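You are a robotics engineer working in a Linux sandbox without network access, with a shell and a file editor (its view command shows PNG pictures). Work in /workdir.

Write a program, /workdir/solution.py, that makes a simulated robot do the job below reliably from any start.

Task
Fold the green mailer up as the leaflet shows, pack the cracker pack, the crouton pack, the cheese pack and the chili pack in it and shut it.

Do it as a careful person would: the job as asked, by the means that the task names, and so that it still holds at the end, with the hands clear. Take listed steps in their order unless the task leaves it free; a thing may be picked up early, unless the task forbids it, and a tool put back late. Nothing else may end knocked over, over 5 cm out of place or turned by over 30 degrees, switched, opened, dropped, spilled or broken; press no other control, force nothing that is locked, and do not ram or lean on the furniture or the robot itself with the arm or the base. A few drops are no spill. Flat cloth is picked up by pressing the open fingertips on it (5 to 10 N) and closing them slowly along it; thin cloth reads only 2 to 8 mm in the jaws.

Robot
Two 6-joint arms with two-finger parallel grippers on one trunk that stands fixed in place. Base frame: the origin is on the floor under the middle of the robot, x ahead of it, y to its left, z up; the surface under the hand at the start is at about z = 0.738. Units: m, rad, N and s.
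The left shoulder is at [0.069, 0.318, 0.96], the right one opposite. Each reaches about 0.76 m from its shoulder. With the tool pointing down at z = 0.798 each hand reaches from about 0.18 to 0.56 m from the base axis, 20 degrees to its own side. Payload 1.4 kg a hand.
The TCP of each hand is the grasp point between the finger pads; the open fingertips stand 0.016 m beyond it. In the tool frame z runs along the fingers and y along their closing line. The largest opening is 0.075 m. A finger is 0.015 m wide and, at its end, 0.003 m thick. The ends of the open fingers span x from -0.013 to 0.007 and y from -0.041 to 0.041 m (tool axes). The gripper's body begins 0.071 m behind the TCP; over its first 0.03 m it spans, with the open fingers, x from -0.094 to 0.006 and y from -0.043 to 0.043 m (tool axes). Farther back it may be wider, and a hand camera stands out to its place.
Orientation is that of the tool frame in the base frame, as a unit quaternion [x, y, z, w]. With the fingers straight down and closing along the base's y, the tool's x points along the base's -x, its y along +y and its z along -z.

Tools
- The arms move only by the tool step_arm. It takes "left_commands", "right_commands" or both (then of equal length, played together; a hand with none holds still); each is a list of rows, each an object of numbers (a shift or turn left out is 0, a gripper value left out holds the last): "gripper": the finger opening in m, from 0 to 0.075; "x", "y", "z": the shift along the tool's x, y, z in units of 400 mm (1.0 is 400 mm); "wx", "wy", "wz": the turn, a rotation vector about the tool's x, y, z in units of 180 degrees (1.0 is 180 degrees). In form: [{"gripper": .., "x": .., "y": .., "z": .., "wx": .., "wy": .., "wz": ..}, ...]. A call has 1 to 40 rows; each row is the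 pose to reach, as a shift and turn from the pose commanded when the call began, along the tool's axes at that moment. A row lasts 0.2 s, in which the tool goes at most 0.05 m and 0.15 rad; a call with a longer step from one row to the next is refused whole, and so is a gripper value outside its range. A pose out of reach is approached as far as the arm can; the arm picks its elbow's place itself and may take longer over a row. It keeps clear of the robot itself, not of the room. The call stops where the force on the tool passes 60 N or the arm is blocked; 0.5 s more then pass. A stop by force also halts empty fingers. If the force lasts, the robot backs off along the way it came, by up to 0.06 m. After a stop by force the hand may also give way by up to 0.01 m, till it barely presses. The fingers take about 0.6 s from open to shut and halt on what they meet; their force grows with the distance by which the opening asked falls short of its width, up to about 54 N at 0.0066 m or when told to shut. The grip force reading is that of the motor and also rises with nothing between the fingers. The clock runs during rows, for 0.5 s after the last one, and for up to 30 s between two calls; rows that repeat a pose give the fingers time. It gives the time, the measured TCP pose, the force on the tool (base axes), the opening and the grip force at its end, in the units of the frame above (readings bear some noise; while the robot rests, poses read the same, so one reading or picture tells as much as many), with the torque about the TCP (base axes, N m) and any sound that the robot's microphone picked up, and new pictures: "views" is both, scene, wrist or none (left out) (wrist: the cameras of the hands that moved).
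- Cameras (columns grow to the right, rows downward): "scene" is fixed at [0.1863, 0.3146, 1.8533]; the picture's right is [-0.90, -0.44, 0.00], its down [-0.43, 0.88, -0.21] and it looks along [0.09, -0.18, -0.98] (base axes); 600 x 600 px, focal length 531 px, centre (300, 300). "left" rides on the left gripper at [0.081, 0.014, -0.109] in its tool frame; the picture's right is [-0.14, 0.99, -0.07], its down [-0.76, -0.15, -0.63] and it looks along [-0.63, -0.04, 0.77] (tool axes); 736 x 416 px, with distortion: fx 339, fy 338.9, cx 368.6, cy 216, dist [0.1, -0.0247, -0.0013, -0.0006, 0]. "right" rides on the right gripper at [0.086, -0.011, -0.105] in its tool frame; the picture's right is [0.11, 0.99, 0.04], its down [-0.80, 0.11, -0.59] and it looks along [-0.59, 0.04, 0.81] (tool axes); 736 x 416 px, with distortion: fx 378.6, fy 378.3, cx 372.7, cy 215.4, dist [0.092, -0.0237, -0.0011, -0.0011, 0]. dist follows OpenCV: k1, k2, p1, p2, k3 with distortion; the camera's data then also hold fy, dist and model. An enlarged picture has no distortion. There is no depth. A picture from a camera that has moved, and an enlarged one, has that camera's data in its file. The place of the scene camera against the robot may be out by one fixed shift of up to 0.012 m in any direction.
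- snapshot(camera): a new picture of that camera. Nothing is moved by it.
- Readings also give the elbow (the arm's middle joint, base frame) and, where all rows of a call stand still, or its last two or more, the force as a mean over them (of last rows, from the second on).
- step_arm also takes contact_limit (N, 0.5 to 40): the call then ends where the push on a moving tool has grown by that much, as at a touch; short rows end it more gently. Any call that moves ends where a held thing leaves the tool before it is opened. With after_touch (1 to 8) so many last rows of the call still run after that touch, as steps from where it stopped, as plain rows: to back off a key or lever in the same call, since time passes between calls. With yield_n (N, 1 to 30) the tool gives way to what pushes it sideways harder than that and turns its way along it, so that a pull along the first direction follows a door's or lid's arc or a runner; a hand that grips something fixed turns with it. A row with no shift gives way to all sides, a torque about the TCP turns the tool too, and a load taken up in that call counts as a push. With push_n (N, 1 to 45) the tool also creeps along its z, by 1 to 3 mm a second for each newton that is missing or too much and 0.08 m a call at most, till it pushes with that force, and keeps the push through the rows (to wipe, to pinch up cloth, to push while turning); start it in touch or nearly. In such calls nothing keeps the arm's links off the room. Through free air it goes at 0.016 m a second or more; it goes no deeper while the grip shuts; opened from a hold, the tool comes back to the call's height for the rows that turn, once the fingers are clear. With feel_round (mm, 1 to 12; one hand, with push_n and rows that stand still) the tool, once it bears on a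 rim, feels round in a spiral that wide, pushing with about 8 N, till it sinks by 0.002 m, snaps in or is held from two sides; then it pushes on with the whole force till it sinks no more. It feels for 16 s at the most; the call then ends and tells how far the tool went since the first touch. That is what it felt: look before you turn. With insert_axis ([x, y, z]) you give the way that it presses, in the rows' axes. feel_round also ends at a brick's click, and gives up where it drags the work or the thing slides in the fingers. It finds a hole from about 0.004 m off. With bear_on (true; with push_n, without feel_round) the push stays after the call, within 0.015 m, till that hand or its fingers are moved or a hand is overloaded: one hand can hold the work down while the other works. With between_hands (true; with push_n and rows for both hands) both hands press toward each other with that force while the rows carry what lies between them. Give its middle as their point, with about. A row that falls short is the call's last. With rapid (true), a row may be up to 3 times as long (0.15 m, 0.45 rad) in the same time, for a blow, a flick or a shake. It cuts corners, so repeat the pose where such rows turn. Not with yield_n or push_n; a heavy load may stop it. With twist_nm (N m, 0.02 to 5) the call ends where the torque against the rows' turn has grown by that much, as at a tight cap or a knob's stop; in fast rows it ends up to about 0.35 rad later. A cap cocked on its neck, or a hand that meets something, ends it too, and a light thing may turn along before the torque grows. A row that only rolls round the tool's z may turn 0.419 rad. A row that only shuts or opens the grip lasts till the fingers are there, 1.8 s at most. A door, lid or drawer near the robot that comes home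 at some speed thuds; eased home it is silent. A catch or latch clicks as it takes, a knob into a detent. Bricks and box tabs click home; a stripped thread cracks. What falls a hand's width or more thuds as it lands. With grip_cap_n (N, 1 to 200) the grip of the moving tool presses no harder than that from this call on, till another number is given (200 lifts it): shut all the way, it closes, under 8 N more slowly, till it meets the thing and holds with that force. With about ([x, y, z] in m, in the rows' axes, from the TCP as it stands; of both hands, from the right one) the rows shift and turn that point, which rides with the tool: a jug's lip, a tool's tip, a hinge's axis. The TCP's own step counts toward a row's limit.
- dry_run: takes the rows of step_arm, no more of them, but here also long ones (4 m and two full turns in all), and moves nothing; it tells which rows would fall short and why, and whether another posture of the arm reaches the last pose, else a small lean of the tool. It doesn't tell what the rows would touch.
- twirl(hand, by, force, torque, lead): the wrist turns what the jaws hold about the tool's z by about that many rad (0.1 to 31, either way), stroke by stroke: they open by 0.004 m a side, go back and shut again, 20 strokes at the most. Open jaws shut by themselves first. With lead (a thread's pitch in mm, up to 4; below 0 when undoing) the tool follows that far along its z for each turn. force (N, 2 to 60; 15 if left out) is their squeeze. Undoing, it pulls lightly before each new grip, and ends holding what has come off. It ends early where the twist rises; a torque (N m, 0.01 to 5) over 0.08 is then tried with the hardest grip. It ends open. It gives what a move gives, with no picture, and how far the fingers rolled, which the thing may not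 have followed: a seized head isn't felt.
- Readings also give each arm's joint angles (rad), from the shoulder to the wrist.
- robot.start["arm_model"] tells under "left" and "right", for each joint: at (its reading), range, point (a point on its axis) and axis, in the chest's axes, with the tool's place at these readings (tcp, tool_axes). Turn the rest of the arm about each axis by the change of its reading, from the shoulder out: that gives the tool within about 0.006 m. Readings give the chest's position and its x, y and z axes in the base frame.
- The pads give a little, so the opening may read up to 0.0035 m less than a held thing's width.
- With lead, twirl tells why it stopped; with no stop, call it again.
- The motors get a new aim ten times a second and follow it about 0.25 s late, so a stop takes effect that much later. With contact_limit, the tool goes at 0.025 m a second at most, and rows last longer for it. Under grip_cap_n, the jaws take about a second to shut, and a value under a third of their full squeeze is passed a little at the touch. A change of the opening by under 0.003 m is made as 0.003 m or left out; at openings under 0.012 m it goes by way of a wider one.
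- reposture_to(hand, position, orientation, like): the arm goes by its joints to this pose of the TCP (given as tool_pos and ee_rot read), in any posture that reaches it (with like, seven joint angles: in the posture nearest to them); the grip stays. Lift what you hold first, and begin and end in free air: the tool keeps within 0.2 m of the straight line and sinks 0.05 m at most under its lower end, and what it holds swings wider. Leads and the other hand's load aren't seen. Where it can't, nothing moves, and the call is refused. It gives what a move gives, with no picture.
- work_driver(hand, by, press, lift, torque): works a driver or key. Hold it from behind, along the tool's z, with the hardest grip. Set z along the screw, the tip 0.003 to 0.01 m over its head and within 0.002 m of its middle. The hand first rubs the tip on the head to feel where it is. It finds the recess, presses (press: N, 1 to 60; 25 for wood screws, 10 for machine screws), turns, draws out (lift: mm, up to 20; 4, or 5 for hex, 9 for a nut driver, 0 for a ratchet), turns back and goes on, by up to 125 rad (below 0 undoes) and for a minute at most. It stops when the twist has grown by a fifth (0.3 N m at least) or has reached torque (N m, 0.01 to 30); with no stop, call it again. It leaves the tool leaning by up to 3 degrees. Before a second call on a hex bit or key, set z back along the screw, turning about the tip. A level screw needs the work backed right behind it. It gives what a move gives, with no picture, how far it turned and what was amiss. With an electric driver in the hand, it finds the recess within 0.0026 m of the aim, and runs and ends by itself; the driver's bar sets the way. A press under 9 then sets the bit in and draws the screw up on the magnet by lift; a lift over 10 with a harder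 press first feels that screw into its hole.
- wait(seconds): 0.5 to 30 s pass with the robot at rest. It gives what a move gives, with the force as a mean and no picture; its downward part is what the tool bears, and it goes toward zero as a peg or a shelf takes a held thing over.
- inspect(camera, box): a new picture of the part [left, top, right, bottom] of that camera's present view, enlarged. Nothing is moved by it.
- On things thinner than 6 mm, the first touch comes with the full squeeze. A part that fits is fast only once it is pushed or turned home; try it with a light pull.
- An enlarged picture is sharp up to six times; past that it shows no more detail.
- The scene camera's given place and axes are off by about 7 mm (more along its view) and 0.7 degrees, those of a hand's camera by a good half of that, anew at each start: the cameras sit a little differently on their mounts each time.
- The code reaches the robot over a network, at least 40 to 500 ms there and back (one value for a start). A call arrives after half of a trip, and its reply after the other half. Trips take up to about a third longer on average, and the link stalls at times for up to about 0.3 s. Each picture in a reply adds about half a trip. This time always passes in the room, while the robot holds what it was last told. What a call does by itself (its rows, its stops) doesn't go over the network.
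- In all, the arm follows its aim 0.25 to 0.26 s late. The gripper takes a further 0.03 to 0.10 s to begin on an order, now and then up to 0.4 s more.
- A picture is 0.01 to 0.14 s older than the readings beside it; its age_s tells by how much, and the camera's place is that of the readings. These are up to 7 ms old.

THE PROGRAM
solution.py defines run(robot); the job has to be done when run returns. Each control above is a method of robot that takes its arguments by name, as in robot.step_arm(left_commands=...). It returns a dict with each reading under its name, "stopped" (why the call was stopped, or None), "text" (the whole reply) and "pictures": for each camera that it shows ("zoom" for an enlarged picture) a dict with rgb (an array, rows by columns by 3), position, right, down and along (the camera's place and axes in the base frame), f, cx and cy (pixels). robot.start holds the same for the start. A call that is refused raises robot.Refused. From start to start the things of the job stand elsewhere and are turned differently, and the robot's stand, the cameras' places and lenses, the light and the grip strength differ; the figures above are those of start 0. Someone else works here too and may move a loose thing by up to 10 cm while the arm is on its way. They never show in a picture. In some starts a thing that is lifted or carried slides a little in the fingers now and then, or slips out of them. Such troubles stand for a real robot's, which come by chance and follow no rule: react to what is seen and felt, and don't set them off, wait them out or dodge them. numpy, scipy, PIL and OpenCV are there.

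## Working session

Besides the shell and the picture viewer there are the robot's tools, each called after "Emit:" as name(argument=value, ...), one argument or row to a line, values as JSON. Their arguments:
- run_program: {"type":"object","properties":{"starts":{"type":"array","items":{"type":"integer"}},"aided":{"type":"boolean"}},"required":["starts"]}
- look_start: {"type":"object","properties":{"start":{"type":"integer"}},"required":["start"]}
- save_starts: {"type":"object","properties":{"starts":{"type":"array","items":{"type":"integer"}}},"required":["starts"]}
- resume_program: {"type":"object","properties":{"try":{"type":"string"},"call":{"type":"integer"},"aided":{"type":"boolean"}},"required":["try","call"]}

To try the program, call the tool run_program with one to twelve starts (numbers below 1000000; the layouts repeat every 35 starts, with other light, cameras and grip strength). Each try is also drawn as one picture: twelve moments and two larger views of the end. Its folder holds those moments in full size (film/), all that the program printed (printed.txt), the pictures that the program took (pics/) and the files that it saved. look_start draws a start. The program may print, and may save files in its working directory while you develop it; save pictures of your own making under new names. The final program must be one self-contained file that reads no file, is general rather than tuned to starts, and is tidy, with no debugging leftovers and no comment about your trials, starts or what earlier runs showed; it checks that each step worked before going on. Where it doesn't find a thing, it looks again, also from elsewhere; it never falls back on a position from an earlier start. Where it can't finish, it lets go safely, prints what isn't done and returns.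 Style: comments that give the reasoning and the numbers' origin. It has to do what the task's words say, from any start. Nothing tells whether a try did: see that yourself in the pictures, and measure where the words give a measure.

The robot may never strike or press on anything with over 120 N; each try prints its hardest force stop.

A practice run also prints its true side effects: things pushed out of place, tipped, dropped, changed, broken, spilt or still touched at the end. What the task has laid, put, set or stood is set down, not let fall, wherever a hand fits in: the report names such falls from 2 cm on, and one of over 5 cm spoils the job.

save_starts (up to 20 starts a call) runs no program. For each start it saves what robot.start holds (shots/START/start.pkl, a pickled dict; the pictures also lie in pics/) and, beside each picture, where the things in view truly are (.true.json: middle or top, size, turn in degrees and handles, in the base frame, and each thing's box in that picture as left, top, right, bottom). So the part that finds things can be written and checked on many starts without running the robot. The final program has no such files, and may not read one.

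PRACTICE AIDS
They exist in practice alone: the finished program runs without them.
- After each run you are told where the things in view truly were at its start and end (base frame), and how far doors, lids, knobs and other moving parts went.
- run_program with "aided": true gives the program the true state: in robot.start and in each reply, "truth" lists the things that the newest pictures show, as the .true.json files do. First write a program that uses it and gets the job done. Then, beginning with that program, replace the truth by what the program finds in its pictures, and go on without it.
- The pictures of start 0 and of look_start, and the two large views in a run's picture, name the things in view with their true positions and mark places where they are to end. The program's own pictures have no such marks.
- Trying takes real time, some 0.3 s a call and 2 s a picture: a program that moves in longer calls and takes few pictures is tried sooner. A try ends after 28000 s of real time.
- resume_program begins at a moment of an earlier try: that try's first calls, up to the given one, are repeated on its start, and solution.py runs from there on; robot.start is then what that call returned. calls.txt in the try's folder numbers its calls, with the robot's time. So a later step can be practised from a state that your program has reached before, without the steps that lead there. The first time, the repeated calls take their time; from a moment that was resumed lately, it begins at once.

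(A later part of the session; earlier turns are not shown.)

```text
truly, parts that move: green mailer left front ear turns from 90 (shut) to 0 (open) degrees: -0 at the start, -0.7 to 162 on the way, 89.6 at the end; green mailer front wall turns from 90 (shut) to 0 (open) degrees: 0 at the start, -4.8 to 134.5 on the way, 89.4 at the end; green mailer left outer wall turns from 90 (shut) to 0 (open) degrees: 0 at the start, 0 to 90.4 on the way, 89.6 at the end; green mailer left wall top turns from 90 (shut) to 0 (open) degrees: 0 at the start, 0 to 99.1 on the way, 90.8 at the end; green mailer left inner wall turns from 90 (shut) to 0 (open) degrees: 0 at the start, 0 to 109 on the way, 88.6 at the end; green mailer right wall top turns from 90 (shut) to 0 (open) degrees: 0 at the start, 0 to 99.1 on the way, 91.2 at the end; green mailer right outer wall turns from 90 (shut) to 0 (open) degrees: 0 at the start, -0.1 to 90.4 on the way, 89.6 at the end; green mailer right front ear turns from 90 (shut) to 0 (open) degrees: -0 at the start, -0.7 to 163.2 on the way, 89.6 at the end

start 63: the program ran to its end; ended at 1498 s after 869 calls; force stops 0; side effects: none; picture: runs/110_start63/film.png
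truly, at the start (base frame, m): green mailer middle [0.335, 0.081, 0.745], turned -145.0 degrees; cracker pack middle [0.325, 0.417, 0.753], turned -64.0 degrees; green mailer inside top [0.338, 0.077, 0.747], turned -145.0 degrees; crouton pack middle [0.285, -0.388, 0.753], turned 36.0 degrees; cheese pack middle [0.29, -0.255, 0.752], turned 175.0 degrees; chili pack middle [0.42, 0.345, 0.752], turned -137.0 degrees; green mailer right back ear middle [0.284, -0.07, 0.745], turned to 0.0 degrees (shut 90.0, open 0.0); green mailer right outer wall middle [0.225, 0.003, 0.745], turned to -0.0 degrees (shut 90.0, open 0.0); green mailer right wall top middle [0.196, -0.016, 0.745], turned to 0.0 degrees (shut 90.0, open 0.0); green mailer right lid wing middle [0.35, -0.142, 0.745], turned to 0.0 degrees (shut 90.0, open 0.0); green mailer right inner wall middle [0.168, -0.036, 0.745], turned to 0.0 degrees (shut 90.0, open 0.0); green mailer front wall middle [0.281, 0.159, 0.745], turned to 0.0 degrees (shut 90.0, open 0.0); green mailer back wall middle [0.39, 0.002, 0.745], turned to -0.0 degrees (shut 90.0, open 0.0); green mailer left front ear middle [0.387, 0.232, 0.745], turned to -0.0 degrees (shut 90.0, open 0.0); green mailer lid middle [0.444, -0.075, 0.745], turned to 0.0 degrees (shut 90.0, open 0.0); green mailer right front ear middle [0.176, 0.084, 0.745], turned to -0.0 degrees (shut 90.0, open 0.0)
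truly, at the end (base frame, m): green mailer middle [0.456, -0.009, 0.745], turned -93.0 degrees; green mailer right wall top middle [0.45, -0.109, 0.808], turned to 91.4 degrees (shut 90.0, open 0.0); green mailer left wall top middle [0.462, 0.091, 0.808], turned to 90.5 degrees (shut 90.0, open 0.0); green mailer right lid wing middle [0.451, -0.102, 0.782], turned to 89.0 degrees (shut 90.0, open 0.0); green mailer right outer wall middle [0.45, -0.113, 0.777], turned to 89.6 degrees (shut 90.0, open 0.0); green mailer right inner wall middle [0.45, -0.106, 0.777], turned to 88.0 degrees (shut 90.0, open 0.0); green mailer left lid wing middle [0.462, 0.083, 0.782], turned to 89.0 degrees (shut 90.0, open 0.0); green mailer left outer wall middle [0.463, 0.094, 0.777], turned to 89.6 degrees (shut 90.0, open 0.0); green mailer front wall middle [0.392, -0.005, 0.776], turned to 89.3 degrees (shut 90.0, open 0.0); green mailer left inner wall middle [0.462, 0.087, 0.777], turned to 88.8 degrees (shut 90.0, open 0.0); green mailer tuck flap middle [0.395, -0.006, 0.775], turned to 88.5 degrees (shut 90.0, open 0.0); green mailer lid middle [0.457, -0.009, 0.806], turned to 91.1 degrees (shut 90.0, open 0.0); green mailer back wall middle [0.52, -0.013, 0.777], turned to 91.0 degrees (shut 90.0, open 0.0)
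truly, parts that move: green mailer right back ear turns from 90 (shut) to 0 (open) degrees: 0 at the start, 0 to 154 on the way, 89.6 at the end; green mailer right outer wall turns from 90 (shut) to 0 (open) degrees: -0 at the start, -0 to 90.4 on the way, 89.6 at the end; green mailer right wall top turns from 90 (shut) to 0 (open) degrees: 0 at the start, 0 to 99 on the way, 91.4 at the end; green mailer right lid wing turns from 90 (shut) to 0 (open) degrees: 0 at the start, 0 to 95.6 on the way, 89 at the end; green mailer right inner wall turns from 90 (shut) to 0 (open) degrees: 0 at the start, 0 to 110.1 on the way, 88 at the end; green mailer front wall turns from 90 (shut) to 0 (open) degrees: 0 at the start, 0 to 135.6 on the way, 89.3 at the end; green mailer back wall turns from 90 (shut) to 0 (open) degrees: -0 at the start, -0.2 to 91.3 on the way, 91 at the end; green mailer left front ear turns from 90 (shut) to 0 (open) degrees: -0 at the start, -2.3 to 161.3 on the way, 89.6 at the end

start 64: the program ran to its end; ended at 400 s after 184 calls; force stops 0; side effects: none; picture: runs/110_start64/film.png
truly, at the start (base frame, m): green mailer middle [0.533, 0.031, 0.742], turned 56.0 degrees; cracker pack middle [0.389, 0.439, 0.749], turned 42.0 degrees; green mailer inside top [0.53, 0.034, 0.743], turned 56.0 degrees; crouton pack middle [0.521, 0.481, 0.749], turned -28.0 degrees; cheese pack middle [0.684, -0.099, 0.748], turned -176.0 degrees; chili pack middle [0.641, -0.298, 0.748], turned -63.0 degrees; green mailer tuck flap middle [0.302, 0.19, 0.742], turned to -0.0 degrees (shut 90.0, open 0.0); green mailer lid middle [0.377, 0.139, 0.742], turned to -0.0 degrees (shut 90.0, open 0.0); green mailer left lid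 wing middle [0.311, 0.044, 0.742], turned to 0.0 degrees (shut 90.0, open 0.0); green mailer right lid wing middle [0.441, 0.235, 0.742], turned to 0.0 degrees (shut 90.0, open 0.0); green mailer back wall middle [0.454, 0.085, 0.742], turned to -0.0 degrees (shut 90.0, open 0.0); green mailer left back ear middle [0.383, -0.021, 0.742], turned to 0.0 degrees (shut 90.0, open 0.0); green mailer right back ear middle [0.528, 0.191, 0.742], turned to 0.0 degrees (shut 90.0, open 0.0); green mailer left outer wall middle [0.457, -0.08, 0.742], turned to 0.0 degrees (shut 90.0, open 0.0); green mailer left inner wall middle [0.418, -0.137, 0.742], turned to 0.0 degrees (shut 90.0, open 0.0); green mailer left wall top middle [0.437, -0.109, 0.742], turned to 0.0 degrees (shut 90.0, open 0.0)
truly, at the end (base frame, m): green mailer middle [0.533, 0.031, 0.742], turned 56.0 degrees; cracker pack middle [0.389, 0.439, 0.749], turned 42.0 degrees; green mailer inside top [0.53, 0.034, 0.743], turned 56.0 degrees; crouton pack middle [0.521, 0.481, 0.749], turned -28.0 degrees; cheese pack middle [0.685, -0.1, 0.748], turned -175.0 degrees; chili pack middle [0.641, -0.298, 0.748], turned -63.0 degrees; green mailer tuck flap middle [0.302, 0.19, 0.742], turned to -0.0 degrees (shut 90.0, open 0.0); green mailer lid middle [0.377, 0.139, 0.742], turned to -0.0 degrees (shut 90.0, open 0.0); green mailer left inner wall middle [0.418, -0.137, 0.742], turned to 0.0 degrees (shut 90.0, open 0.0); green mailer left lid wing middle [0.311, 0.044, 0.742], turned to 0.0 degrees (shut 90.0, open 0.0); green mailer right lid wing middle [0.441, 0.235, 0.742], turned to 0.0 degrees (shut 90.0, open 0.0); green mailer left wall top middle [0.437, -0.109, 0.742], turned to 0.0 degrees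 (shut 90.0, open 0.0); green mailer left back ear middle [0.383, -0.021, 0.742], turned to 0.0 degrees (shut 90.0, open 0.0); green mailer back wall middle [0.454, 0.085, 0.742], turned to -0.0 degrees (shut 90.0, open 0.0); green mailer left outer wall middle [0.457, -0.08, 0.742], turned to 0.0 degrees (shut 90.0, open 0.0); green mailer right back ear middle [0.528, 0.191, 0.742], turned to 0.0 degrees (shut 90.0, open 0.0)
truly, parts that move: green mailer tuck flap turns from 90 (shut) to 0 (open) degrees: -0 at the start, -0 to -0 on the way, -0 at the end; green mailer lid turns from 90 (shut) to 0 (open) degrees: -0 at the start, -0 to -0 on the way, -0 at the end; green mailer left lid wing turns from 90 (shut) to 0 (open) degrees: 0 at the start, 0 to 0 on the way, 0 at the end; green mailer right lid wing turns from 90 (shut) to 0 (open) degrees: 0 at the start, 0 to 0 on the way, 0 at the end; green mailer back wall turns from 90 (shut) to 0 (open) degrees: -0 at the start, -0 to -0 on the way, -0 at the end; green mailer left back ear turns from 90 (shut) to 0 (open) degrees: 0 at the start, 0 to 0 on the way, 0 at the end; green mailer right back ear turns from 90 (shut) to 0 (open) degrees: 0 at the start, 0 to 0 on the way, 0 at the end; green mailer left outer wall turns from 90 (shut) to 0 (open) degrees: 0 at the start, 0 to 0 on the way, 0 at the end

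start 188: the program ran to its end; ended at 1735 s after 902 calls; force stops 0; side effects: none; picture: runs/110_start188/film.png
truly, at the start (base frame, m): green mailer middle [0.461, 0.229, 0.748], turned -83.0 degrees; cracker pack middle [0.492, 0.532, 0.757], turned -97.0 degrees; green mailer inside top [0.465, 0.23, 0.75], turned -83.0 degrees; crouton pack middle [0.641, 0.445, 0.757], turned -77.0 degrees; cheese pack middle [0.466, -0.106, 0.756], turned -176.0 degrees; chili pack middle [0.653, -0.073, 0.755], turned 27.0 degrees; green mailer left front ear middle [0.352, 0.346, 0.748], turned to -0.0 degrees (shut 90.0, open 0.0); green mailer left outer wall middle [0.445, 0.363, 0.748], turned to 0.0 degrees (shut 90.0, open 0.0); green mailer left wall top middle [0.441, 0.398, 0.748], turned to 0.0 degrees (shut 90.0, open 0.0); green mailer left inner wall middle [0.437, 0.432, 0.748], turned to 0.0 degrees (shut 90.0, open 0.0); green mailer front wall middle [0.366, 0.218, 0.748], turned to 0.0 degrees (shut 90.0, open 0.0); green mailer left back ear middle [0.539, 0.368, 0.748], turned to 0.0 degrees (shut 90.0, open 0.0); green mailer back wall middle [0.556, 0.241, 0.748], turned to -0.0 degrees (shut 90.0, open 0.0); green mailer right front ear middle [0.382, 0.091, 0.748], turned to -0.0 degrees (shut 90.0, open 0.0); green mailer right outer wall middle [0.476, 0.095, 0.748], turned to 0.0 degrees (shut 90.0, open 0.0); green mailer left lid wing middle [0.636, 0.366, 0.748], turned to 0.0 degrees (shut 90.0, open 0.0)
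truly, at the end (base frame, m): green mailer middle [0.456, 0.002, 0.748], turned -91.0 degrees; green mailer left wall top middle [0.458, 0.102, 0.811], turned to 91.2 degrees (shut 90.0, open 0.0); green mailer right wall top middle [0.454, -0.099, 0.811], turned to 90.9 degrees (shut 90.0, open 0.0); green mailer left lid wing middle [0.457, 0.094, 0.786], turned to 89.0 degrees (shut 90.0, open 0.0); green mailer left outer wall middle [0.458, 0.105, 0.78], turned to 89.6 degrees (shut 90.0, open 0.0); green mailer right lid wing middle [0.454, -0.091, 0.786], turned to 89.0 degrees (shut 90.0, open 0.0); green mailer right outer wall middle [0.454, -0.102, 0.78], turned to 89.6 degrees (shut 90.0, open 0.0); green mailer left inner wall middle [0.458, 0.098, 0.78], turned to 88.2 degrees (shut 90.0, open 0.0); green mailer right inner wall middle [0.454, -0.095, 0.78], turned to 88.4 degrees (shut 90.0, open 0.0); green mailer front wall middle [0.391, 0.003, 0.78], turned to 89.2 degrees (shut 90.0, open 0.0); green mailer tuck flap middle [0.394, 0.003, 0.779], turned to 88.6 degrees (shut 90.0, open 0.0); green mailer lid middle [0.456, 0.002, 0.809], turned to 91.0 degrees (shut 90.0, open 0.0); green mailer back wall middle [0.519, 0.0, 0.78], turned to 91.2 degrees (shut 90.0, open 0.0)
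truly, parts that move: green mailer left front ear turns from 90 (shut) to 0 (open) degrees: -0 at the start, -1.7 to 156.6 on the way, 89.6 at the end; green mailer left outer wall turns from 90 (shut) to 0 (open) degrees: 0 at the start, 0 to 90.4 on the way, 89.6 at the end; green mailer left wall top turns from 90 (shut) to 0 (open) degrees: 0 at the start, 0 to 98.8 on the way, 91.2 at the end; green mailer left inner wall turns from 90 (shut) to 0 (open) degrees: 0 at the start, 0 to 110.1 on the way, 88.2 at the end; green mailer front wall turns from 90 (shut) to 0 (open) degrees: 0 at the start, 0 to 135.2 on the way, 89.2 at the end; green mailer left back ear turns from 90 (shut) to 0 (open) degrees: 0 at the start, 0 to 155.7 on the way, 89.6 at the end; green mailer back wall turns from 90 (shut) to 0 (open) degrees: -0 at the start, -0.3 to 91.3 on the way, 91.2 at the end; green mailer right front ear turns from 90 (shut) to 0 (open) degrees: -0 at the start, -1.7 to 163.1 on the way, 89.6 at the end
```

```bash
cd /workdir && ls && ls runs 2>/dev/null | tail -15; cat dev/sum.sh dev/sec.sh; cat src/c_setup.py
```

```text
dev
pics
runs
shots
solution.py
src
start0
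tmp
109_start27
109_start28
109_start29
110_start188
110_start22
110_start55
110_start56
110_start57
110_start58
110_start59
110_start60
110_start61
110_start62
110_start63
110_start64
#!/bin/bash
# sum.sh run : one short block per start
for d in $(ls -d runs/$1_start* | sort -V); do echo "== ${d#runs/}: $(grep -oE '^CK [a-zA-Z]+ #[0-9]+' $d/log.txt | sed 's/CK //; s/ #/:/' | tr '\n' ' ') | $(grep -E '^(TROUBLE|real|[A-Za-z]*Error)' $d/log.txt | tr '\n' ' ' | cut -c1-170)"; grep -E '^   > ' $d/log.txt | grep -v 'heard: click' | sed -E 's/ hand ?: row.? [0-9, -]+ \(row [0-9]+: the arm would//; s/stopped in row [0-9]+ //; s/^   >//; s/; short by.*//; s/\[.*\]//' | cut -c1-70 | head -${N:-6} | tr '\n' ';'; echo; done
#!/bin/bash
# sec.sh run_start from to : part of a log
sed -n "/CK $2 /,/CK $3 /p" runs/${1/_/_start}/log.txt | sed 's/out of reach, approached as far as the arm can//; s/the commanded pose is now the measured one//' | (if [ -n "$T" ]; then sed -E 's/ (bw|fw|[lr](be|fe|iw|ow|wt))=[-0-9?\/]*//g'; else cat; fi) | (if [ -n "$K" ]; then sed -E "s/ ($K)=[-0-9?\/]*//g"; else cat; fi) | grep -vE "${V:-^REAL}" | cut -c1-${W:-150}
# ---------------------------------------------------------------- getting ready

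CAMERA = np.array([83.0, 0.0, -123.0])           # of a hand: tool axes, from the tip
SIGHT = 30.0       # the angle from the fingers' line at which it sees best between them
PEEK = (22, 0, -85)                              # from a grip to where it sees all that is gripped
NOMINAL_TABLE = 738.0
WORK_X = 395       # of the middle of the floor: there the arms have most room for every fold
CHEST = 160        # how far the robot's chest reaches ahead
LEAST_X = 338      # any nearer, a hand hardly fits between the chest and the flat front wall
PACK_GRIP = 1.5    # ample for a thin carton of a few grams, which 10 N would crush
# The ways to hold a pack, the best first: how far the hand leans to its camera's side, and
# whether it grips the ends. Leaning farther, the camera or the fingers' slope meets the table.
ANY_HOLD = tuple(product((20, 10, 30, 0, 38, -15, 45, -28), (False, True)))


def plan_pushes(blank, goal, table, barred):
    """A few pushes on its edges that bring the flat blank to the goal: (point, way, poses).

    A fingertip slides on the board as easily as the board on the table, so it can't be dragged.
    Pushed slowly, its middle (60 mm toward the lid) goes along the force, and it turns by the
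    force's lever over the square of its radius of gyration (150 mm). Places are complex here."""
    def pose_of(thing):
        return complex(*thing.at(0, 60, 0)[:2]), np.exp(1j * np.radians(thing["yaw"]))

    def miss(place, spin):
        cramped = np.maximum(min(LEAST_X, goal["x"]) - (place - 60j * spin).real, 0)
        return np.hypot(abs(place - end), 170 * np.angle(spin / end_spin)) + 4 * cramped

    edges = [(233.8, 180), (233.8 + 50j, 180), (205 + 59.5j, -90), (205 - 59.5j, 90),
             (159.5 + 95j, 180), (159.5 - 95j, 180), (30 - 126.4j, 90), (85 - 126.4j, 90),
             (146 + 205j, 180), (87.7 + 278j, 180), (45 + 309.6j, -90)]
    edges += [(-np.conj(point), 180 - normal) for point, normal in edges]
    points, ways = np.array([(point - 60j, np.exp(1j * np.radians(normal + slant)))
                             for point, normal in edges for slant in (-14, 0, 14)
                             if all(abs(point - complex(*bar[:2])) > 1 for bar in barred)]).T[..., None]
    curl = (np.conj(points) * ways).imag / 150 ** 2 + 1e-9
    spins = np.exp(1j * curl * np.r_[0:40:8, 40:161:15] / abs(ways + 1j * curl * points))
    shifts = ways * (spins - 1) / (1j * curl)
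    hull = cv2.convexHull(np.float32(CORNERS[:, :2]))[:, 0] @ (1, 1j) - 60j
    ahead = np.exp(-1j * np.radians(table.yaw))
    (end, end_spin), start = pose_of(goal), pose_of(blank)
    # It may come up to the leaflet, as closely as the map tells, or stay as near as it is.
    limit = max(table.leaflet + CELL, ((start[0] + start[1] * hull) * ahead).real.max() + 1)
    beam, best = [(*start, [])], (miss(*start), [])
    for depth in range(1, 7):
        place, spin = np.array([state[:2] for state in beam]).T[..., None, None]
        place, spin = place + spin * shifts, spin * spins
        finger = place + spin * (points - 12 * ways)
        depth_of = (finger * ahead).real
        allowed = ((finger.real > CHEST + 70) & (depth_of < table.leaflet - 60)
                   & ((place * ahead).real > table.edge + 70)
                   & (((place[..., None] + spin[..., None] * hull) * ahead).real.max(-1) < limit))
        # All through a push, one arm reaches the finger's place, either on the table or off it.
        allowed = np.any([np.logical_and.accumulate(
            allowed & ground & (abs(abs(finger - shoulder) - 392) < 182), -1)
            for shoulder in (60 + 300j, 60 - 300j)
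            for ground in (depth_of > table.edge + 15, depth_of < table.edge - 35)], 0)
        misses = np.where(allowed, miss(place, spin), np.inf)
        misses[..., 0] = np.inf
        order = np.argsort(misses, None)[:np.isfinite(misses).sum()]
        if not len(order):
            break
        kinds = (np.round(place / 20) + 1000 * np.round(np.angle(spin) / 0.1)).flat[order]
        kept = order[np.sort(np.unique(kinds, return_index=True)[1])[:150]]
        beam = [(place[b, k, n], spin[b, k, n], beam[b][2] + [(k, place[b, k, :n + 1], spin[b, k, :n + 1])])
                for b, k, n in zip(*np.unravel_index(kept, misses.shape))]
        # One more push has to gain 7 mm, and a miss of 8 mm is as good as none.
        best = min(best, (max(miss(*beam[0][:2]), 8) + 7 * depth, beam[0][2]), key=lambda plan: plan[0])
    return [(np.array([points[k, 0].real, points[k, 0].imag + 60, 0]),
             np.array([ways[k, 0].real, ways[k, 0].imag, 0]),
             [blank.but(dict(x=p.real, y=p.imag, yaw=np.angle(s, deg=True)))
              for p, s in zip(places - 60j * turns, turns)]) for k, places, turns in best[1]]


class Bench:
    """The robot at its table: looking, calibrating, and moving the blank and the packs about."""

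    def __init__(self, robot):
        self.rig = Rig(robot)
        self.arms = self.rig.arms
        self.mailer = Mailer(x=400, z=NOMINAL_TABLE, yaw=-90)    # only where to look at first
        self.table, self.batches, self.packs = None, [], []
        self.goal = None               # the flat blank as it is to lie for folding
        self.load = None               # the hand that holds a pack, and the aim it took it up at

    def outlook(self, side, target=None, y=None):
        """The hand's place out of the way, from which its camera looks at the target."""
        target = self.mailer.at(0, 0, 30) if target is None else target
        camera = np.array([190.0, -265.0 * side if y is None else y, self.mailer["z"] + 310])
        ray = target - camera
        lean = np.clip(np.degrees(np.arctan2(np.hypot(*ray[:2]), -ray[2])) - SIGHT, 8, 60)
        axes = rz(np.clip(heading(ray), -80, 80)) @ ry(-lean) @ downward(180)
        return Aim(camera - axes @ CAMERA, axes, grip=75, swing=True, pace=40)

    def withdraw(self, target=None, sides=(LEFT, RIGHT)):
        self.rig.move({side: [self.outlook(side, target)] * 2 for side in sides})
        for side in sides:
            self.rig.anchor(side)

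    def lookout(self, side, bearing):
        """A high place from which the hand's camera sweeps the table at a bearing outward."""
        axes = rz(-side * bearing) @ downward(180)
        tip = self.arms[side].shoulder - 215 * axes[:, 0] + 20 * UP
        return Aim(tip, axes, grip=75, swing=True, pace=40)

    def locate_blank(self):
        """Finds the flat blank anew, with whichever camera shows it."""
        for side, bearing in ((0, 0), (LEFT, -35), (RIGHT, -35), (LEFT, 15), (RIGHT, 15)):
            if side:
                self.rig.move({side: [self.lookout(side, bearing)], -side: [self.lookout(-side, 15)]})
            view = self.rig.view(side) if side else self.rig.overview()
            blank = find_blank(view, self.mailer["z"])
            if blank:
                self.mailer = blank.fitted([view], STANCE)
                return
        raise Trouble("the flat mailer is nowhere to be seen")

    def sighting_places(self, side, count):
        """Places from which the hand's camera sees the blank, in postures far apart."""
        arm, dice, aims = self.arms[side], np.random.default_rng(len(self.batches)), []
        bearing = heading(self.mailer.at(0, 0, 0) - arm.shoulder)
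        for lean, tilt, roll, x, y, reach in dice.uniform((-10, -45, -95, -50, 0, 250),
                                                          (40, 45, 95, 50, 90, 420), (600, 6)):
            axes = rz(bearing) @ ry(-lean) @ rx(tilt) @ downward(180 + roll)
            ray = axes @ (-sin(SIGHT), 0, cos(SIGHT))
            camera = self.mailer.at(x, y, 0) - reach * ray
            aim = Aim(camera - axes @ CAMERA, axes, grip=75, swing=True, pace=40)
            wrist = aim.tip - axes @ WRIST_TO_TIP
            # Well over the table, and clear of the leaflet, the robot's chest and the other arm.
            if (ray[2] < -0.62 and aim.tip[2] > self.mailer["z"] + 90 and arm.margin(aim) > 0.1
                    and all(200 < p[0] < 580 and side * p[1] < 190 for p in (aim.tip, camera, wrist))):
                aims.append(aim)
        postures = np.array([arm.command(aim) for aim in aims]) * (2, 2, 1.5, 1.5, 1.5, 0.7)
        chosen = [0]
        while len(chosen) < count:
            chosen.append(np.linalg.norm(postures[:, None] - postures[chosen], axis=-1).min(1).argmax())
        return [aims[i] for i in sorted(chosen, key=lambda i: postures[i, 5])]

    def calibrate(self, count):
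        """Learns both arms' errors from pictures of the flat blank, which it also locates."""
        for _ in range(3):
            views = []
            for side in (LEFT, RIGHT):
                self.rig.go(-side, self.lookout(-side, 45))
                for aim in self.sighting_places(side, count) + [self.outlook(side)]:
                    self.rig.go(side, aim, aim)
                    views.append(self.rig.view(side))
            self.rig.go(RIGHT, self.lookout(RIGHT, 15))
            # The fits are made twice: the second starts so near that it can't go astray.
            for _ in range(2):
                sightings = [(view, sight_blank(view, self.mailer)) for view in views]
                batch = [(view, *seen) for view, seen in sightings if seen]
                if batch:
                    self.mailer = calibrate(list(self.arms.values()), self.batches + [batch])
            batch = [(view, place, axes) for view, place, axes in batch
                     if np.linalg.norm(self.mailer.local(view.position + view.axes @ place)) < 4]
            # They disagree if someone has moved the blank meanwhile.
            if len(batch) >= 0.8 * len(views):
                self.batches.append(batch)
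                return views
            self.locate_blank()
        raise Trouble("the hands' cameras don't agree on where the mailer lies")

    def survey(self):
        """Calibrates the arms and maps the table."""
        self.rig.move({side: [self.lookout(side, 15)] for side in self.arms})
        for side in self.arms:
            self.rig.anchor(side)
        self.locate_blank()
        self.table = Table(self.calibrate(7) + self.sweep(), self.mailer)
        self.packs = self.table.packs
        self.take_stock()

    def sweep(self):
        """Views of the whole table."""
        views = []
        for bearings in ((55, -45), (15, -10), (-25, 25)):
            self.rig.move({side: [self.lookout(side, bearing)] * 2
                           for side, bearing in zip((LEFT, RIGHT), bearings)})
            views += [self.rig.view(side) for side in self.arms]
        self.withdraw(np.array([550, 0, self.mailer["z"]]))
        return views + [self.rig.view(side) for side in self.arms] + [self.rig.overview()]

    # ------------------------------------------------------------ laying the blank out

    def workplace(self):
        """Where the blank is best folded: between the arms, its lid away from them."""
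        table, options = self.table, []
        for x in range(300, 530, 5):
            for y in range(-60, 61, 10):
                for yaw in range(-125, -54, 5):
                    blank = self.mailer.but(dict(x=x, y=y, yaw=yaw))
                    ahead = blank.at(0, 0, 0) @ table.ahead + CORNERS @ (table.ahead @ blank.axes)
                    # The blank keeps off the leaflet and the chest, and its walls lie on the
                    # table where they are held down.
                    gap = table.leaflet - ahead.max()
                    lacks = [-gap, (12 - gap) / 10, (LEAST_X - x) / 2]
                    lacks += [table.edge - blank.at(side * a, b, 0) @ table.ahead
                              for side in (LEFT, RIGHT) for a, b in ((0, -122), (100, -80), (235, 0))]
                    options.append((20 * np.maximum(lacks, 0).sum() + abs(x - WORK_X) + 1.5 * abs(y)
                                    + 6 * abs(yaw + 90), len(options), blank))
        return min(options)[2]

    def nudge_blank(self, point, way, poses):
        """Pushes the blank's edge at this point with a fingertip, so that it takes the poses."""
        def path(side, bearing, lean):
            aims = []
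            for pose, back in [(poses[0], 16)] + [(pose, 3) for pose in poses]:
                tip = pose.at(*(point - back * way))
                tip -= 12 * UP * (tip @ self.table.ahead < self.table.edge - 15)   # an overhang droops
                out = heading(tip - self.arms[side].shoulder)
                axes = rz(out) @ ry(-lean) @ rz(-out) @ pose.axes @ downward(heading(way) + bearing)
                aims.append(Aim(tip, axes, pose.axes @ way * 1.2 * bool(aims) - 2 * UP, pace=9))
            arm, body = self.arms[side], np.vstack(hand_shape(0, 0)[2:])
            nearest = min((aim.tip + body @ aim.axes.T)[:, 0].min() for aim in aims)
            room = min(arm.margin(*aims), (nearest - CHEST - 10) / 150, 0.15)
            digging = max(abs(arm.digging(aim, poses[0].axes @ way)) for aim in (aims[0], aims[-1]))
            return min(room, 5 * room) - 0.3 * digging ** 2 - abs(lean) / 600, side, aims

        # Any side of the fingers may lead but their sloping one, which would ride up.
        _, side, aims = max((path(side, bearing, lean) for side in self.arms for lean in range(-20, 21, 10)
                             for bearing in (90, -90, 45, -45, 0)), key=lambda option: option[0])
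        self.rig.go(-side, self.lookout(-side, 15))
        self.come_down(side, aims[0], aims[0])
        # Where the table comes sooner than expected, the fingers would bear on it too hard.
        early = max(self.arms[side].place()[0][2] - aims[0].tip[2] - 1.5, 0)
        aims = [aim.shifted(early * UP) for aim in aims]
< truncated lines 259-288 >
...r, plan_pushes(self.mailer, self.goal, self.table, barred)
            if self.clear_way([pose for push in pushes for pose in push[2]] + [self.goal],
                              pushes[0][2] if pushes else [self.mailer]):
                self.find_again()
            elif pushes and len(barred) < 4:
                point, _, poses = pushes[0]
                self.nudge_blank(*pushes[0])
                self.find_again()
                # A push that comes to nothing isn't tried again.
                gone, meant = (np.linalg.norm(pose.at(*point) - before.at(*point))
                               for pose in (self.mailer, poses[-1]))
                if gone < meant / 4:
                    barred.append(point)
            else:
                break
        self.calibrate(5)

    # ------------------------------------------------------------ handling the packs

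    def in_tray(self, pack):
        x, y, _ = self.mailer.local(pack.at(0, 0, 0))
        return self.mailer["front wall"] > 0 and abs(x) < 110 and abs(y) < 70

    def grasps(self, pack, side, holds):
        """The aims for the best of these holds that the hand can take, its tips 5 mm off the ground.

        The jaws open 75 mm, so they clear the ends of a pack of up to 67."""
        def possible(aim):
            tips = [aim.tip + end * (aim.grip / 2 + 2) * aim.axes[:, 1] for end in (-1, 1)]
            return (self.arms[side].margin(aim, aim.shifted(60 * UP), aim.shifted(aim.axes @ PEEK)) > 0.1
                    and (aim.tip + aim.axes @ CAMERA)[0] > CHEST + 40
                    and not any(self.mailer.in_way_of(aim.shifted(up * UP)) for up in (0, 40, 80))
                    and not any(other.covers(tip, 3) for tip in tips
                                for other in self.packs if other is not pack))

        for lean, endwise in holds:
            opening = min(pack["length" if endwise else "width"] + 12, 75) if self.in_tray(pack) else 75
            aims = [pack.aim((0, 0, 5 + BOARD * self.in_tray(pack)),
                             rz(end + 90 * endwise) @ ry(lean) @ downward(0), grip=opening)
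                    for end in (0, 180) if pack["length"] < 67 or not endwise or len(holds) == 1]
            if any(map(possible, aims)):
                return list(filter(possible, aims))
        return []

    def nearer_arm(self, pack):
        return LEFT if pack["y"] > 0 else RIGHT

    def reach_for(self, side, tip, **more):
        """An aim at this point with the fingers as steep as the arm's reach lets them be."""
        arm = self.arms[side]
        for lean in range(10, 66, 5):
            aim = Aim(tip, rz(heading(tip - arm.shoulder)) @ ry(-lean) @ downward(180 + side * 80), **more)
            if arm.margin(aim) > 0.05:
                break
        return aim

    def sight_pack(self, pack, side):
        """Updates the pack from the hand's present view; False if that doesn't show it."""
        others = [other for other in self.packs if other is not pack]
        found = packs_in(self.rig.view(side), pack["z"], [other for other in others if other["stowed"]])
        found = [seen for seen in found if distance(seen, pack) < 160
                 and all(distance(seen, other) > 35 for other in others if not other["stowed"])]
        if found:
            seen = min(found, key=lambda seen: distance(seen, pack))
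            # One that is partly hidden seems smaller, and may seem turned. One that isn't under
            # the hand is seen too aslant for its size to be told.
            smaller = pack["length"] > seen["length"] + 6 or pack["width"] > seen["width"] + 5
            if pack["whole"] and (smaller or not seen["whole"] or distance(seen, pack) > 40):
                seen = dict(x=seen["x"], y=seen["y"], yaw=pack["yaw"] + wrap(
                    seen["yaw"] - pack["yaw"], 90 if seen["length"] < pack["width"] + 8 else 180))
            pack.update(seen, whole=pack["whole"] or seen["whole"])
        return bool(found)

    def stray_packs(self, known):
        """Searches the whole table for packs other than the known ones."""
        views, strays = self.sweep(), []
        # Single views tell apart what merges in the map; the leaflet's pictures don't count.
        singles = [seen for view in views if view.arm for seen in packs_in(view, self.mailer["z"])
                   if seen.pop("whole") and seen.at(0, 0, 0) @ self.table.ahead < self.table.leaflet]
        for seen in Table(views, self.mailer).packs + singles:
            if (85 < distance(seen, self.mailer) < PACK_RANGE
                    and all(distance(seen, pack) > 45 for pack in known + strays)):
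                strays.append(seen)
        return strays

    def approach(self, pack, side, holds):
        """Looks at the pack from over it, or else from farther off. False if it isn't seen."""
        if self.arms[-side].aim.tip[2] < pack["z"] + 150:
            self.withdraw(sides=[-side])
        grasps = self.grasps(pack, side, holds) or self.grasps(pack, side, ANY_HOLD)
        # From a hand that leans far to its camera's side, the pack's top shows only its gloss.
        for aim in [aim for aim in grasps if aim.axes[2, 0] > -sin(25)] + [
                self.reach_for(side, pack.at(0, 0, PACK_HEIGHT), grip=75)]:
            over = aim.shifted(aim.axes @ PEEK)
            while self.mailer.in_way_of(over.shifted(-15 * UP)) or over.tip[2] < pack["z"] + 60:
                over = over.shifted(15 * UP)
            self.rig.go(side, replace(over, swing=True), over)
            if self.sight_pack(pack, side):
                return True
        self.withdraw(pack.at(0, 0, 0), [side])
        return self.sight_pack(pack, side)

    def shove(self, pack, side):
        """Slides a pack that can't be gripped where it lies toward free table in easy reach."""
        arm, options = self.arms[side], []
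        for bearing in range(0, 360, 30):
            # The leaning fingers are laid over its edge, which they hook.
            way = pack.axes @ rz(bearing)[:, 0]
            rim = min(np.array([pack["length"], pack["width"]]) / 2 / np.abs(way @ pack.axes + 1e-6)[:2])
            hook = pack.at(0, 0, PACK_HEIGHT - 6) - (rim + 14) * way
            aims = [self.reach_for(side, hook + 30 * UP, swing=True, pace=20),
                    self.reach_for(side, hook, force=-1.5 * UP, pace=6),
                    self.reach_for(side, hook + 90 * way, force=way - 1.5 * UP, pace=8)]
            spots = pack.at(0, 0, 0) + np.outer((25, 50, 75), way)
            lacks = [45 - self.table.clearance([self.mailer], spots), 50 - self.table.room(spots)]
            lacks += [2 * (95 - np.linalg.norm(spots - other.at(0, 0, 0), axis=1))
                      for other in self.packs if other is not pack]
            cost = (np.linalg.norm((spots[-1] - arm.shoulder)[:2] - (360, 0))
                    + 2 * np.maximum(lacks, 0).sum() + 1000 * max(-arm.margin(*aims), 0)
                    + 500 * sum(map(self.mailer.in_way_of, aims)))
            options.append((cost, bearing, aims))
        self.rig.go(side, *min(options)[2])
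        self.lift_off(side, 70 * UP)

    def clasp(self, side, span):
        """Closes the jaws on a pack of about this span; tells whether they found it.

        They move by 3 mm at the least, which may add 10 N whatever their cap. So they open and
        close in turn, 1 mm farther each time, till they feel the pack. Asked to close by 4.5 mm,
        they make two such steps or one of 4 mm, so they never go more than 6."""
        def jaws(opening):
            self.rig.go(side, *[replace(arm.aim, grip=opening)] * 3, grip_cap_n=PACK_GRIP + 0.5)

        arm, size, felt = self.arms[side], min(span + 4, 69), 0
        while size > span - 10:
            jaws(size + 6)
            jaws(arm.width - (4.5 if arm.width > size + 5.5 else 3))
            if arm.squeeze + felt > PACK_GRIP:      # a soft pack gives way, so two strokes count
                return True
            size, felt = min(size - 0.1, arm.width - 1), min(arm.squeeze, PACK_GRIP / 2)
        return False

    def holds(self, side):
        return self.arms[side].squeeze > PACK_GRIP / 3

    def pick(self, pack, holds=ANY_HOLD):
        """Takes the pack up; returns the hand's side, and its aim in the pack's own frame."""
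        in_vain, looks = [], 0
        for _ in range(16):
            side, before = self.nearer_arm(pack), copy(pack)
            arm = self.arms[side]
            if not self.approach(pack, side, holds):
                strays = self.stray_packs([other for other in self.packs if other is not pack])
                if not strays:
                    raise Trouble("a pack is no longer to be seen")
                in_vain.append(before)
                found = min(strays, key=lambda seen: (sum(distance(seen, spot) < 30 for spot in in_vain),
                                                      distance(seen, pack)))
                pack.update({name: found[name] for name in STANCE})
                continue
            grasps = self.grasps(pack, side, holds)
            if not grasps and self.grasps(pack, side, ANY_HOLD):
                self.set_aside(pack, [self.mailer])
                continue
            # Seen from right over the grip, the arm's errors cancel; so it looks up to three times.
            moved = distance(pack, before) > 15 or abs(wrap(pack["yaw"] - before["yaw"], 180)) > 15
            looks = (looks + 1) % 3 * moved
            if looks:
                continue
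            if not grasps:
                if self.in_tray(pack):
                    break
                self.shove(pack, side)
                continue
            grasp = max(grasps, key=lambda aim: np.trace(aim.axes.T @ arm.aim.axes))
            hold = Aim(pack.local(grasp.tip), pack.axes.T @ grasp.axes)
            self.rig.go(side, grasp.shifted(60 * UP, swing=True), *[grasp.shifted(24 * UP, pace=20)] * 2)
            self.rig.settle(side)
            self.rig.go(side, replace(grasp, pace=10), grasp)
            # A finger that has come down on the pack stands 12 mm too high. One that bears on the
            # ground is eased, or its friction would be taken for the pack.
            lag = arm.place()[0][2] - grasp.tip[2]
            if 2 < lag < 8:
                self.rig.go(side, grasp.shifted(lag * UP))
            if lag < 8 and self.clasp(side, np.abs(hold.axes[:2, 1]) @ (pack["length"], pack["width"])):
                self.load, arm.lost_at = (side, arm.aim), None
                if self.carry(pack, side, arm.aim.shifted(15 * UP, pace=15)) and self.holds(side):
                    return side, hold
            elif not self.in_tray(pack):
                pack["whole"] = False       # its size may be wrong, so it is measured anew
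            self.load = None
            self.rig.go(side, *[replace(arm.aim, grip=grasp.grip)] * 2, grasp.shifted(45 * UP))
        raise Trouble("a pack won't be picked up")

    def carry(self, pack, side, *aims):
        """Leads the held pack along. False if it slips out; it is then to be sought there.

        So light a grip may read as none, so the robot must have noticed the loss, too."""
        arm = self.arms[side]
        self.rig.go(side, *[replace(aim, grip=arm.aim.grip) for aim in aims])
        if arm.lost_at is not None and not self.holds(side):
            pack["x"], pack["y"], _ = arm.lost_at
            self.load = None
        return self.load is not None

    def set_down(self, side, aim, opening, height=8):
        """Lowers the held pack toward this aim till it bears on something, and lets go.

        A free hand lags by up to 3 mm; 5 mm of lag are about 1 N more on the pack."""
        arm = self.arms[side]
        for up in range(height, -9, -4):
            self.rig.go(side, aim.shifted(up * UP, grip=arm.aim.grip, pace=12))
            if arm.place()[0][2] > arm.aim.tip[2] + 5:
                break
        self.rig.go(side, arm.aim.shifted(3 * UP, grip=opening))
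        self.load = None
        self.rig.go(side, arm.aim, arm.aim.shifted(32 * UP, pace=10))

    def set_aside(self, pack, route):
        """Moves the pack to free table in easy reach, well off these poses of the mailer."""
        side, hold = self.pick(pack)
        arm, grid = self.arms[side], self.table.grid
        reach = np.linalg.norm((grid - arm.shoulder)[..., :2], axis=-1)
        lacks = [(120 - self.table.clearance(route, grid)) / 2, 60 - self.table.room(grid),
                 reach - 500, 290 - reach, 320 - grid[..., 0]]
        lacks += [110 - np.linalg.norm(grid - other.at(0, 0, 0), axis=-1)
                  for other in self.packs if other is not pack]
        remote = np.linalg.norm(grid[..., :2] - (420, -330 * side), axis=-1)
        spots = grid.reshape(-1, 3)[np.argsort(40 * np.maximum(lacks, 0).sum(0) + remote, None)]
        # It is carried over the other packs, and over the tray's walls if it lay near them.
        height = 85 if self.mailer["front wall"] and distance(pack, self.mailer) < 200 else 35
        for spot, roll in product(spots[:3000], (0, 40, -40, 80, -80)):
            pack.update(x=spot[0], y=spot[1],
                        yaw=heading(arm.shoulder - spot) + roll - heading(hold.axes[:, 0]))
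            aim = pack.aim(hold.tip, hold.axes)
            if arm.margin(aim, aim.shifted(90 * UP)) > 0.15:
                break
        pack["moves"] += 1
        if self.carry(pack, side, self.load[1].shifted(height * UP),
                      aim.shifted(height * UP, swing=True, pace=25), aim.shifted(20 * UP)):
            self.set_down(side, aim, 75)
        self.rig.go(side, aim.shifted(90 * UP, grip=75))

    def take_stock(self):
        """Looks from near at what seem to be packs, which tells whether they are, and their sizes.

        The nearest to the mailer come first, so that the hands keep off the other things."""
        sure = []
        for _ in range(3):
            for pack in sorted(self.packs[len(sure):], key=partial(distance, self.mailer)):
                side = self.nearer_arm(pack)
                for _ in range(3):
                    seen = self.approach(pack, side, ANY_HOLD)
                    if pack["whole"] or not seen:
                        break
                self.withdraw(sides=[side])
                sure += [pack] * seen
                if len(sure) == 4:
                    self.packs = sure
                    return
            self.packs = sure + self.stray_packs(sure)
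        raise Trouble("there aren't four packs to be seen")

    def clear_way(self, route, next_poses):
        """Sets the packs that lie near the blank's next poses aside, off all its route.

        Tells whether there were any."""
        near = [pack for pack in self.packs
                if pack["moves"] < 3 and self.table.clearance(next_poses, pack.at(0, 0, 0)) < 75]
        for pack in sorted(near, key=lambda pack: pack["x"]):
            self.set_aside(pack, route)
        return bool(near)
```

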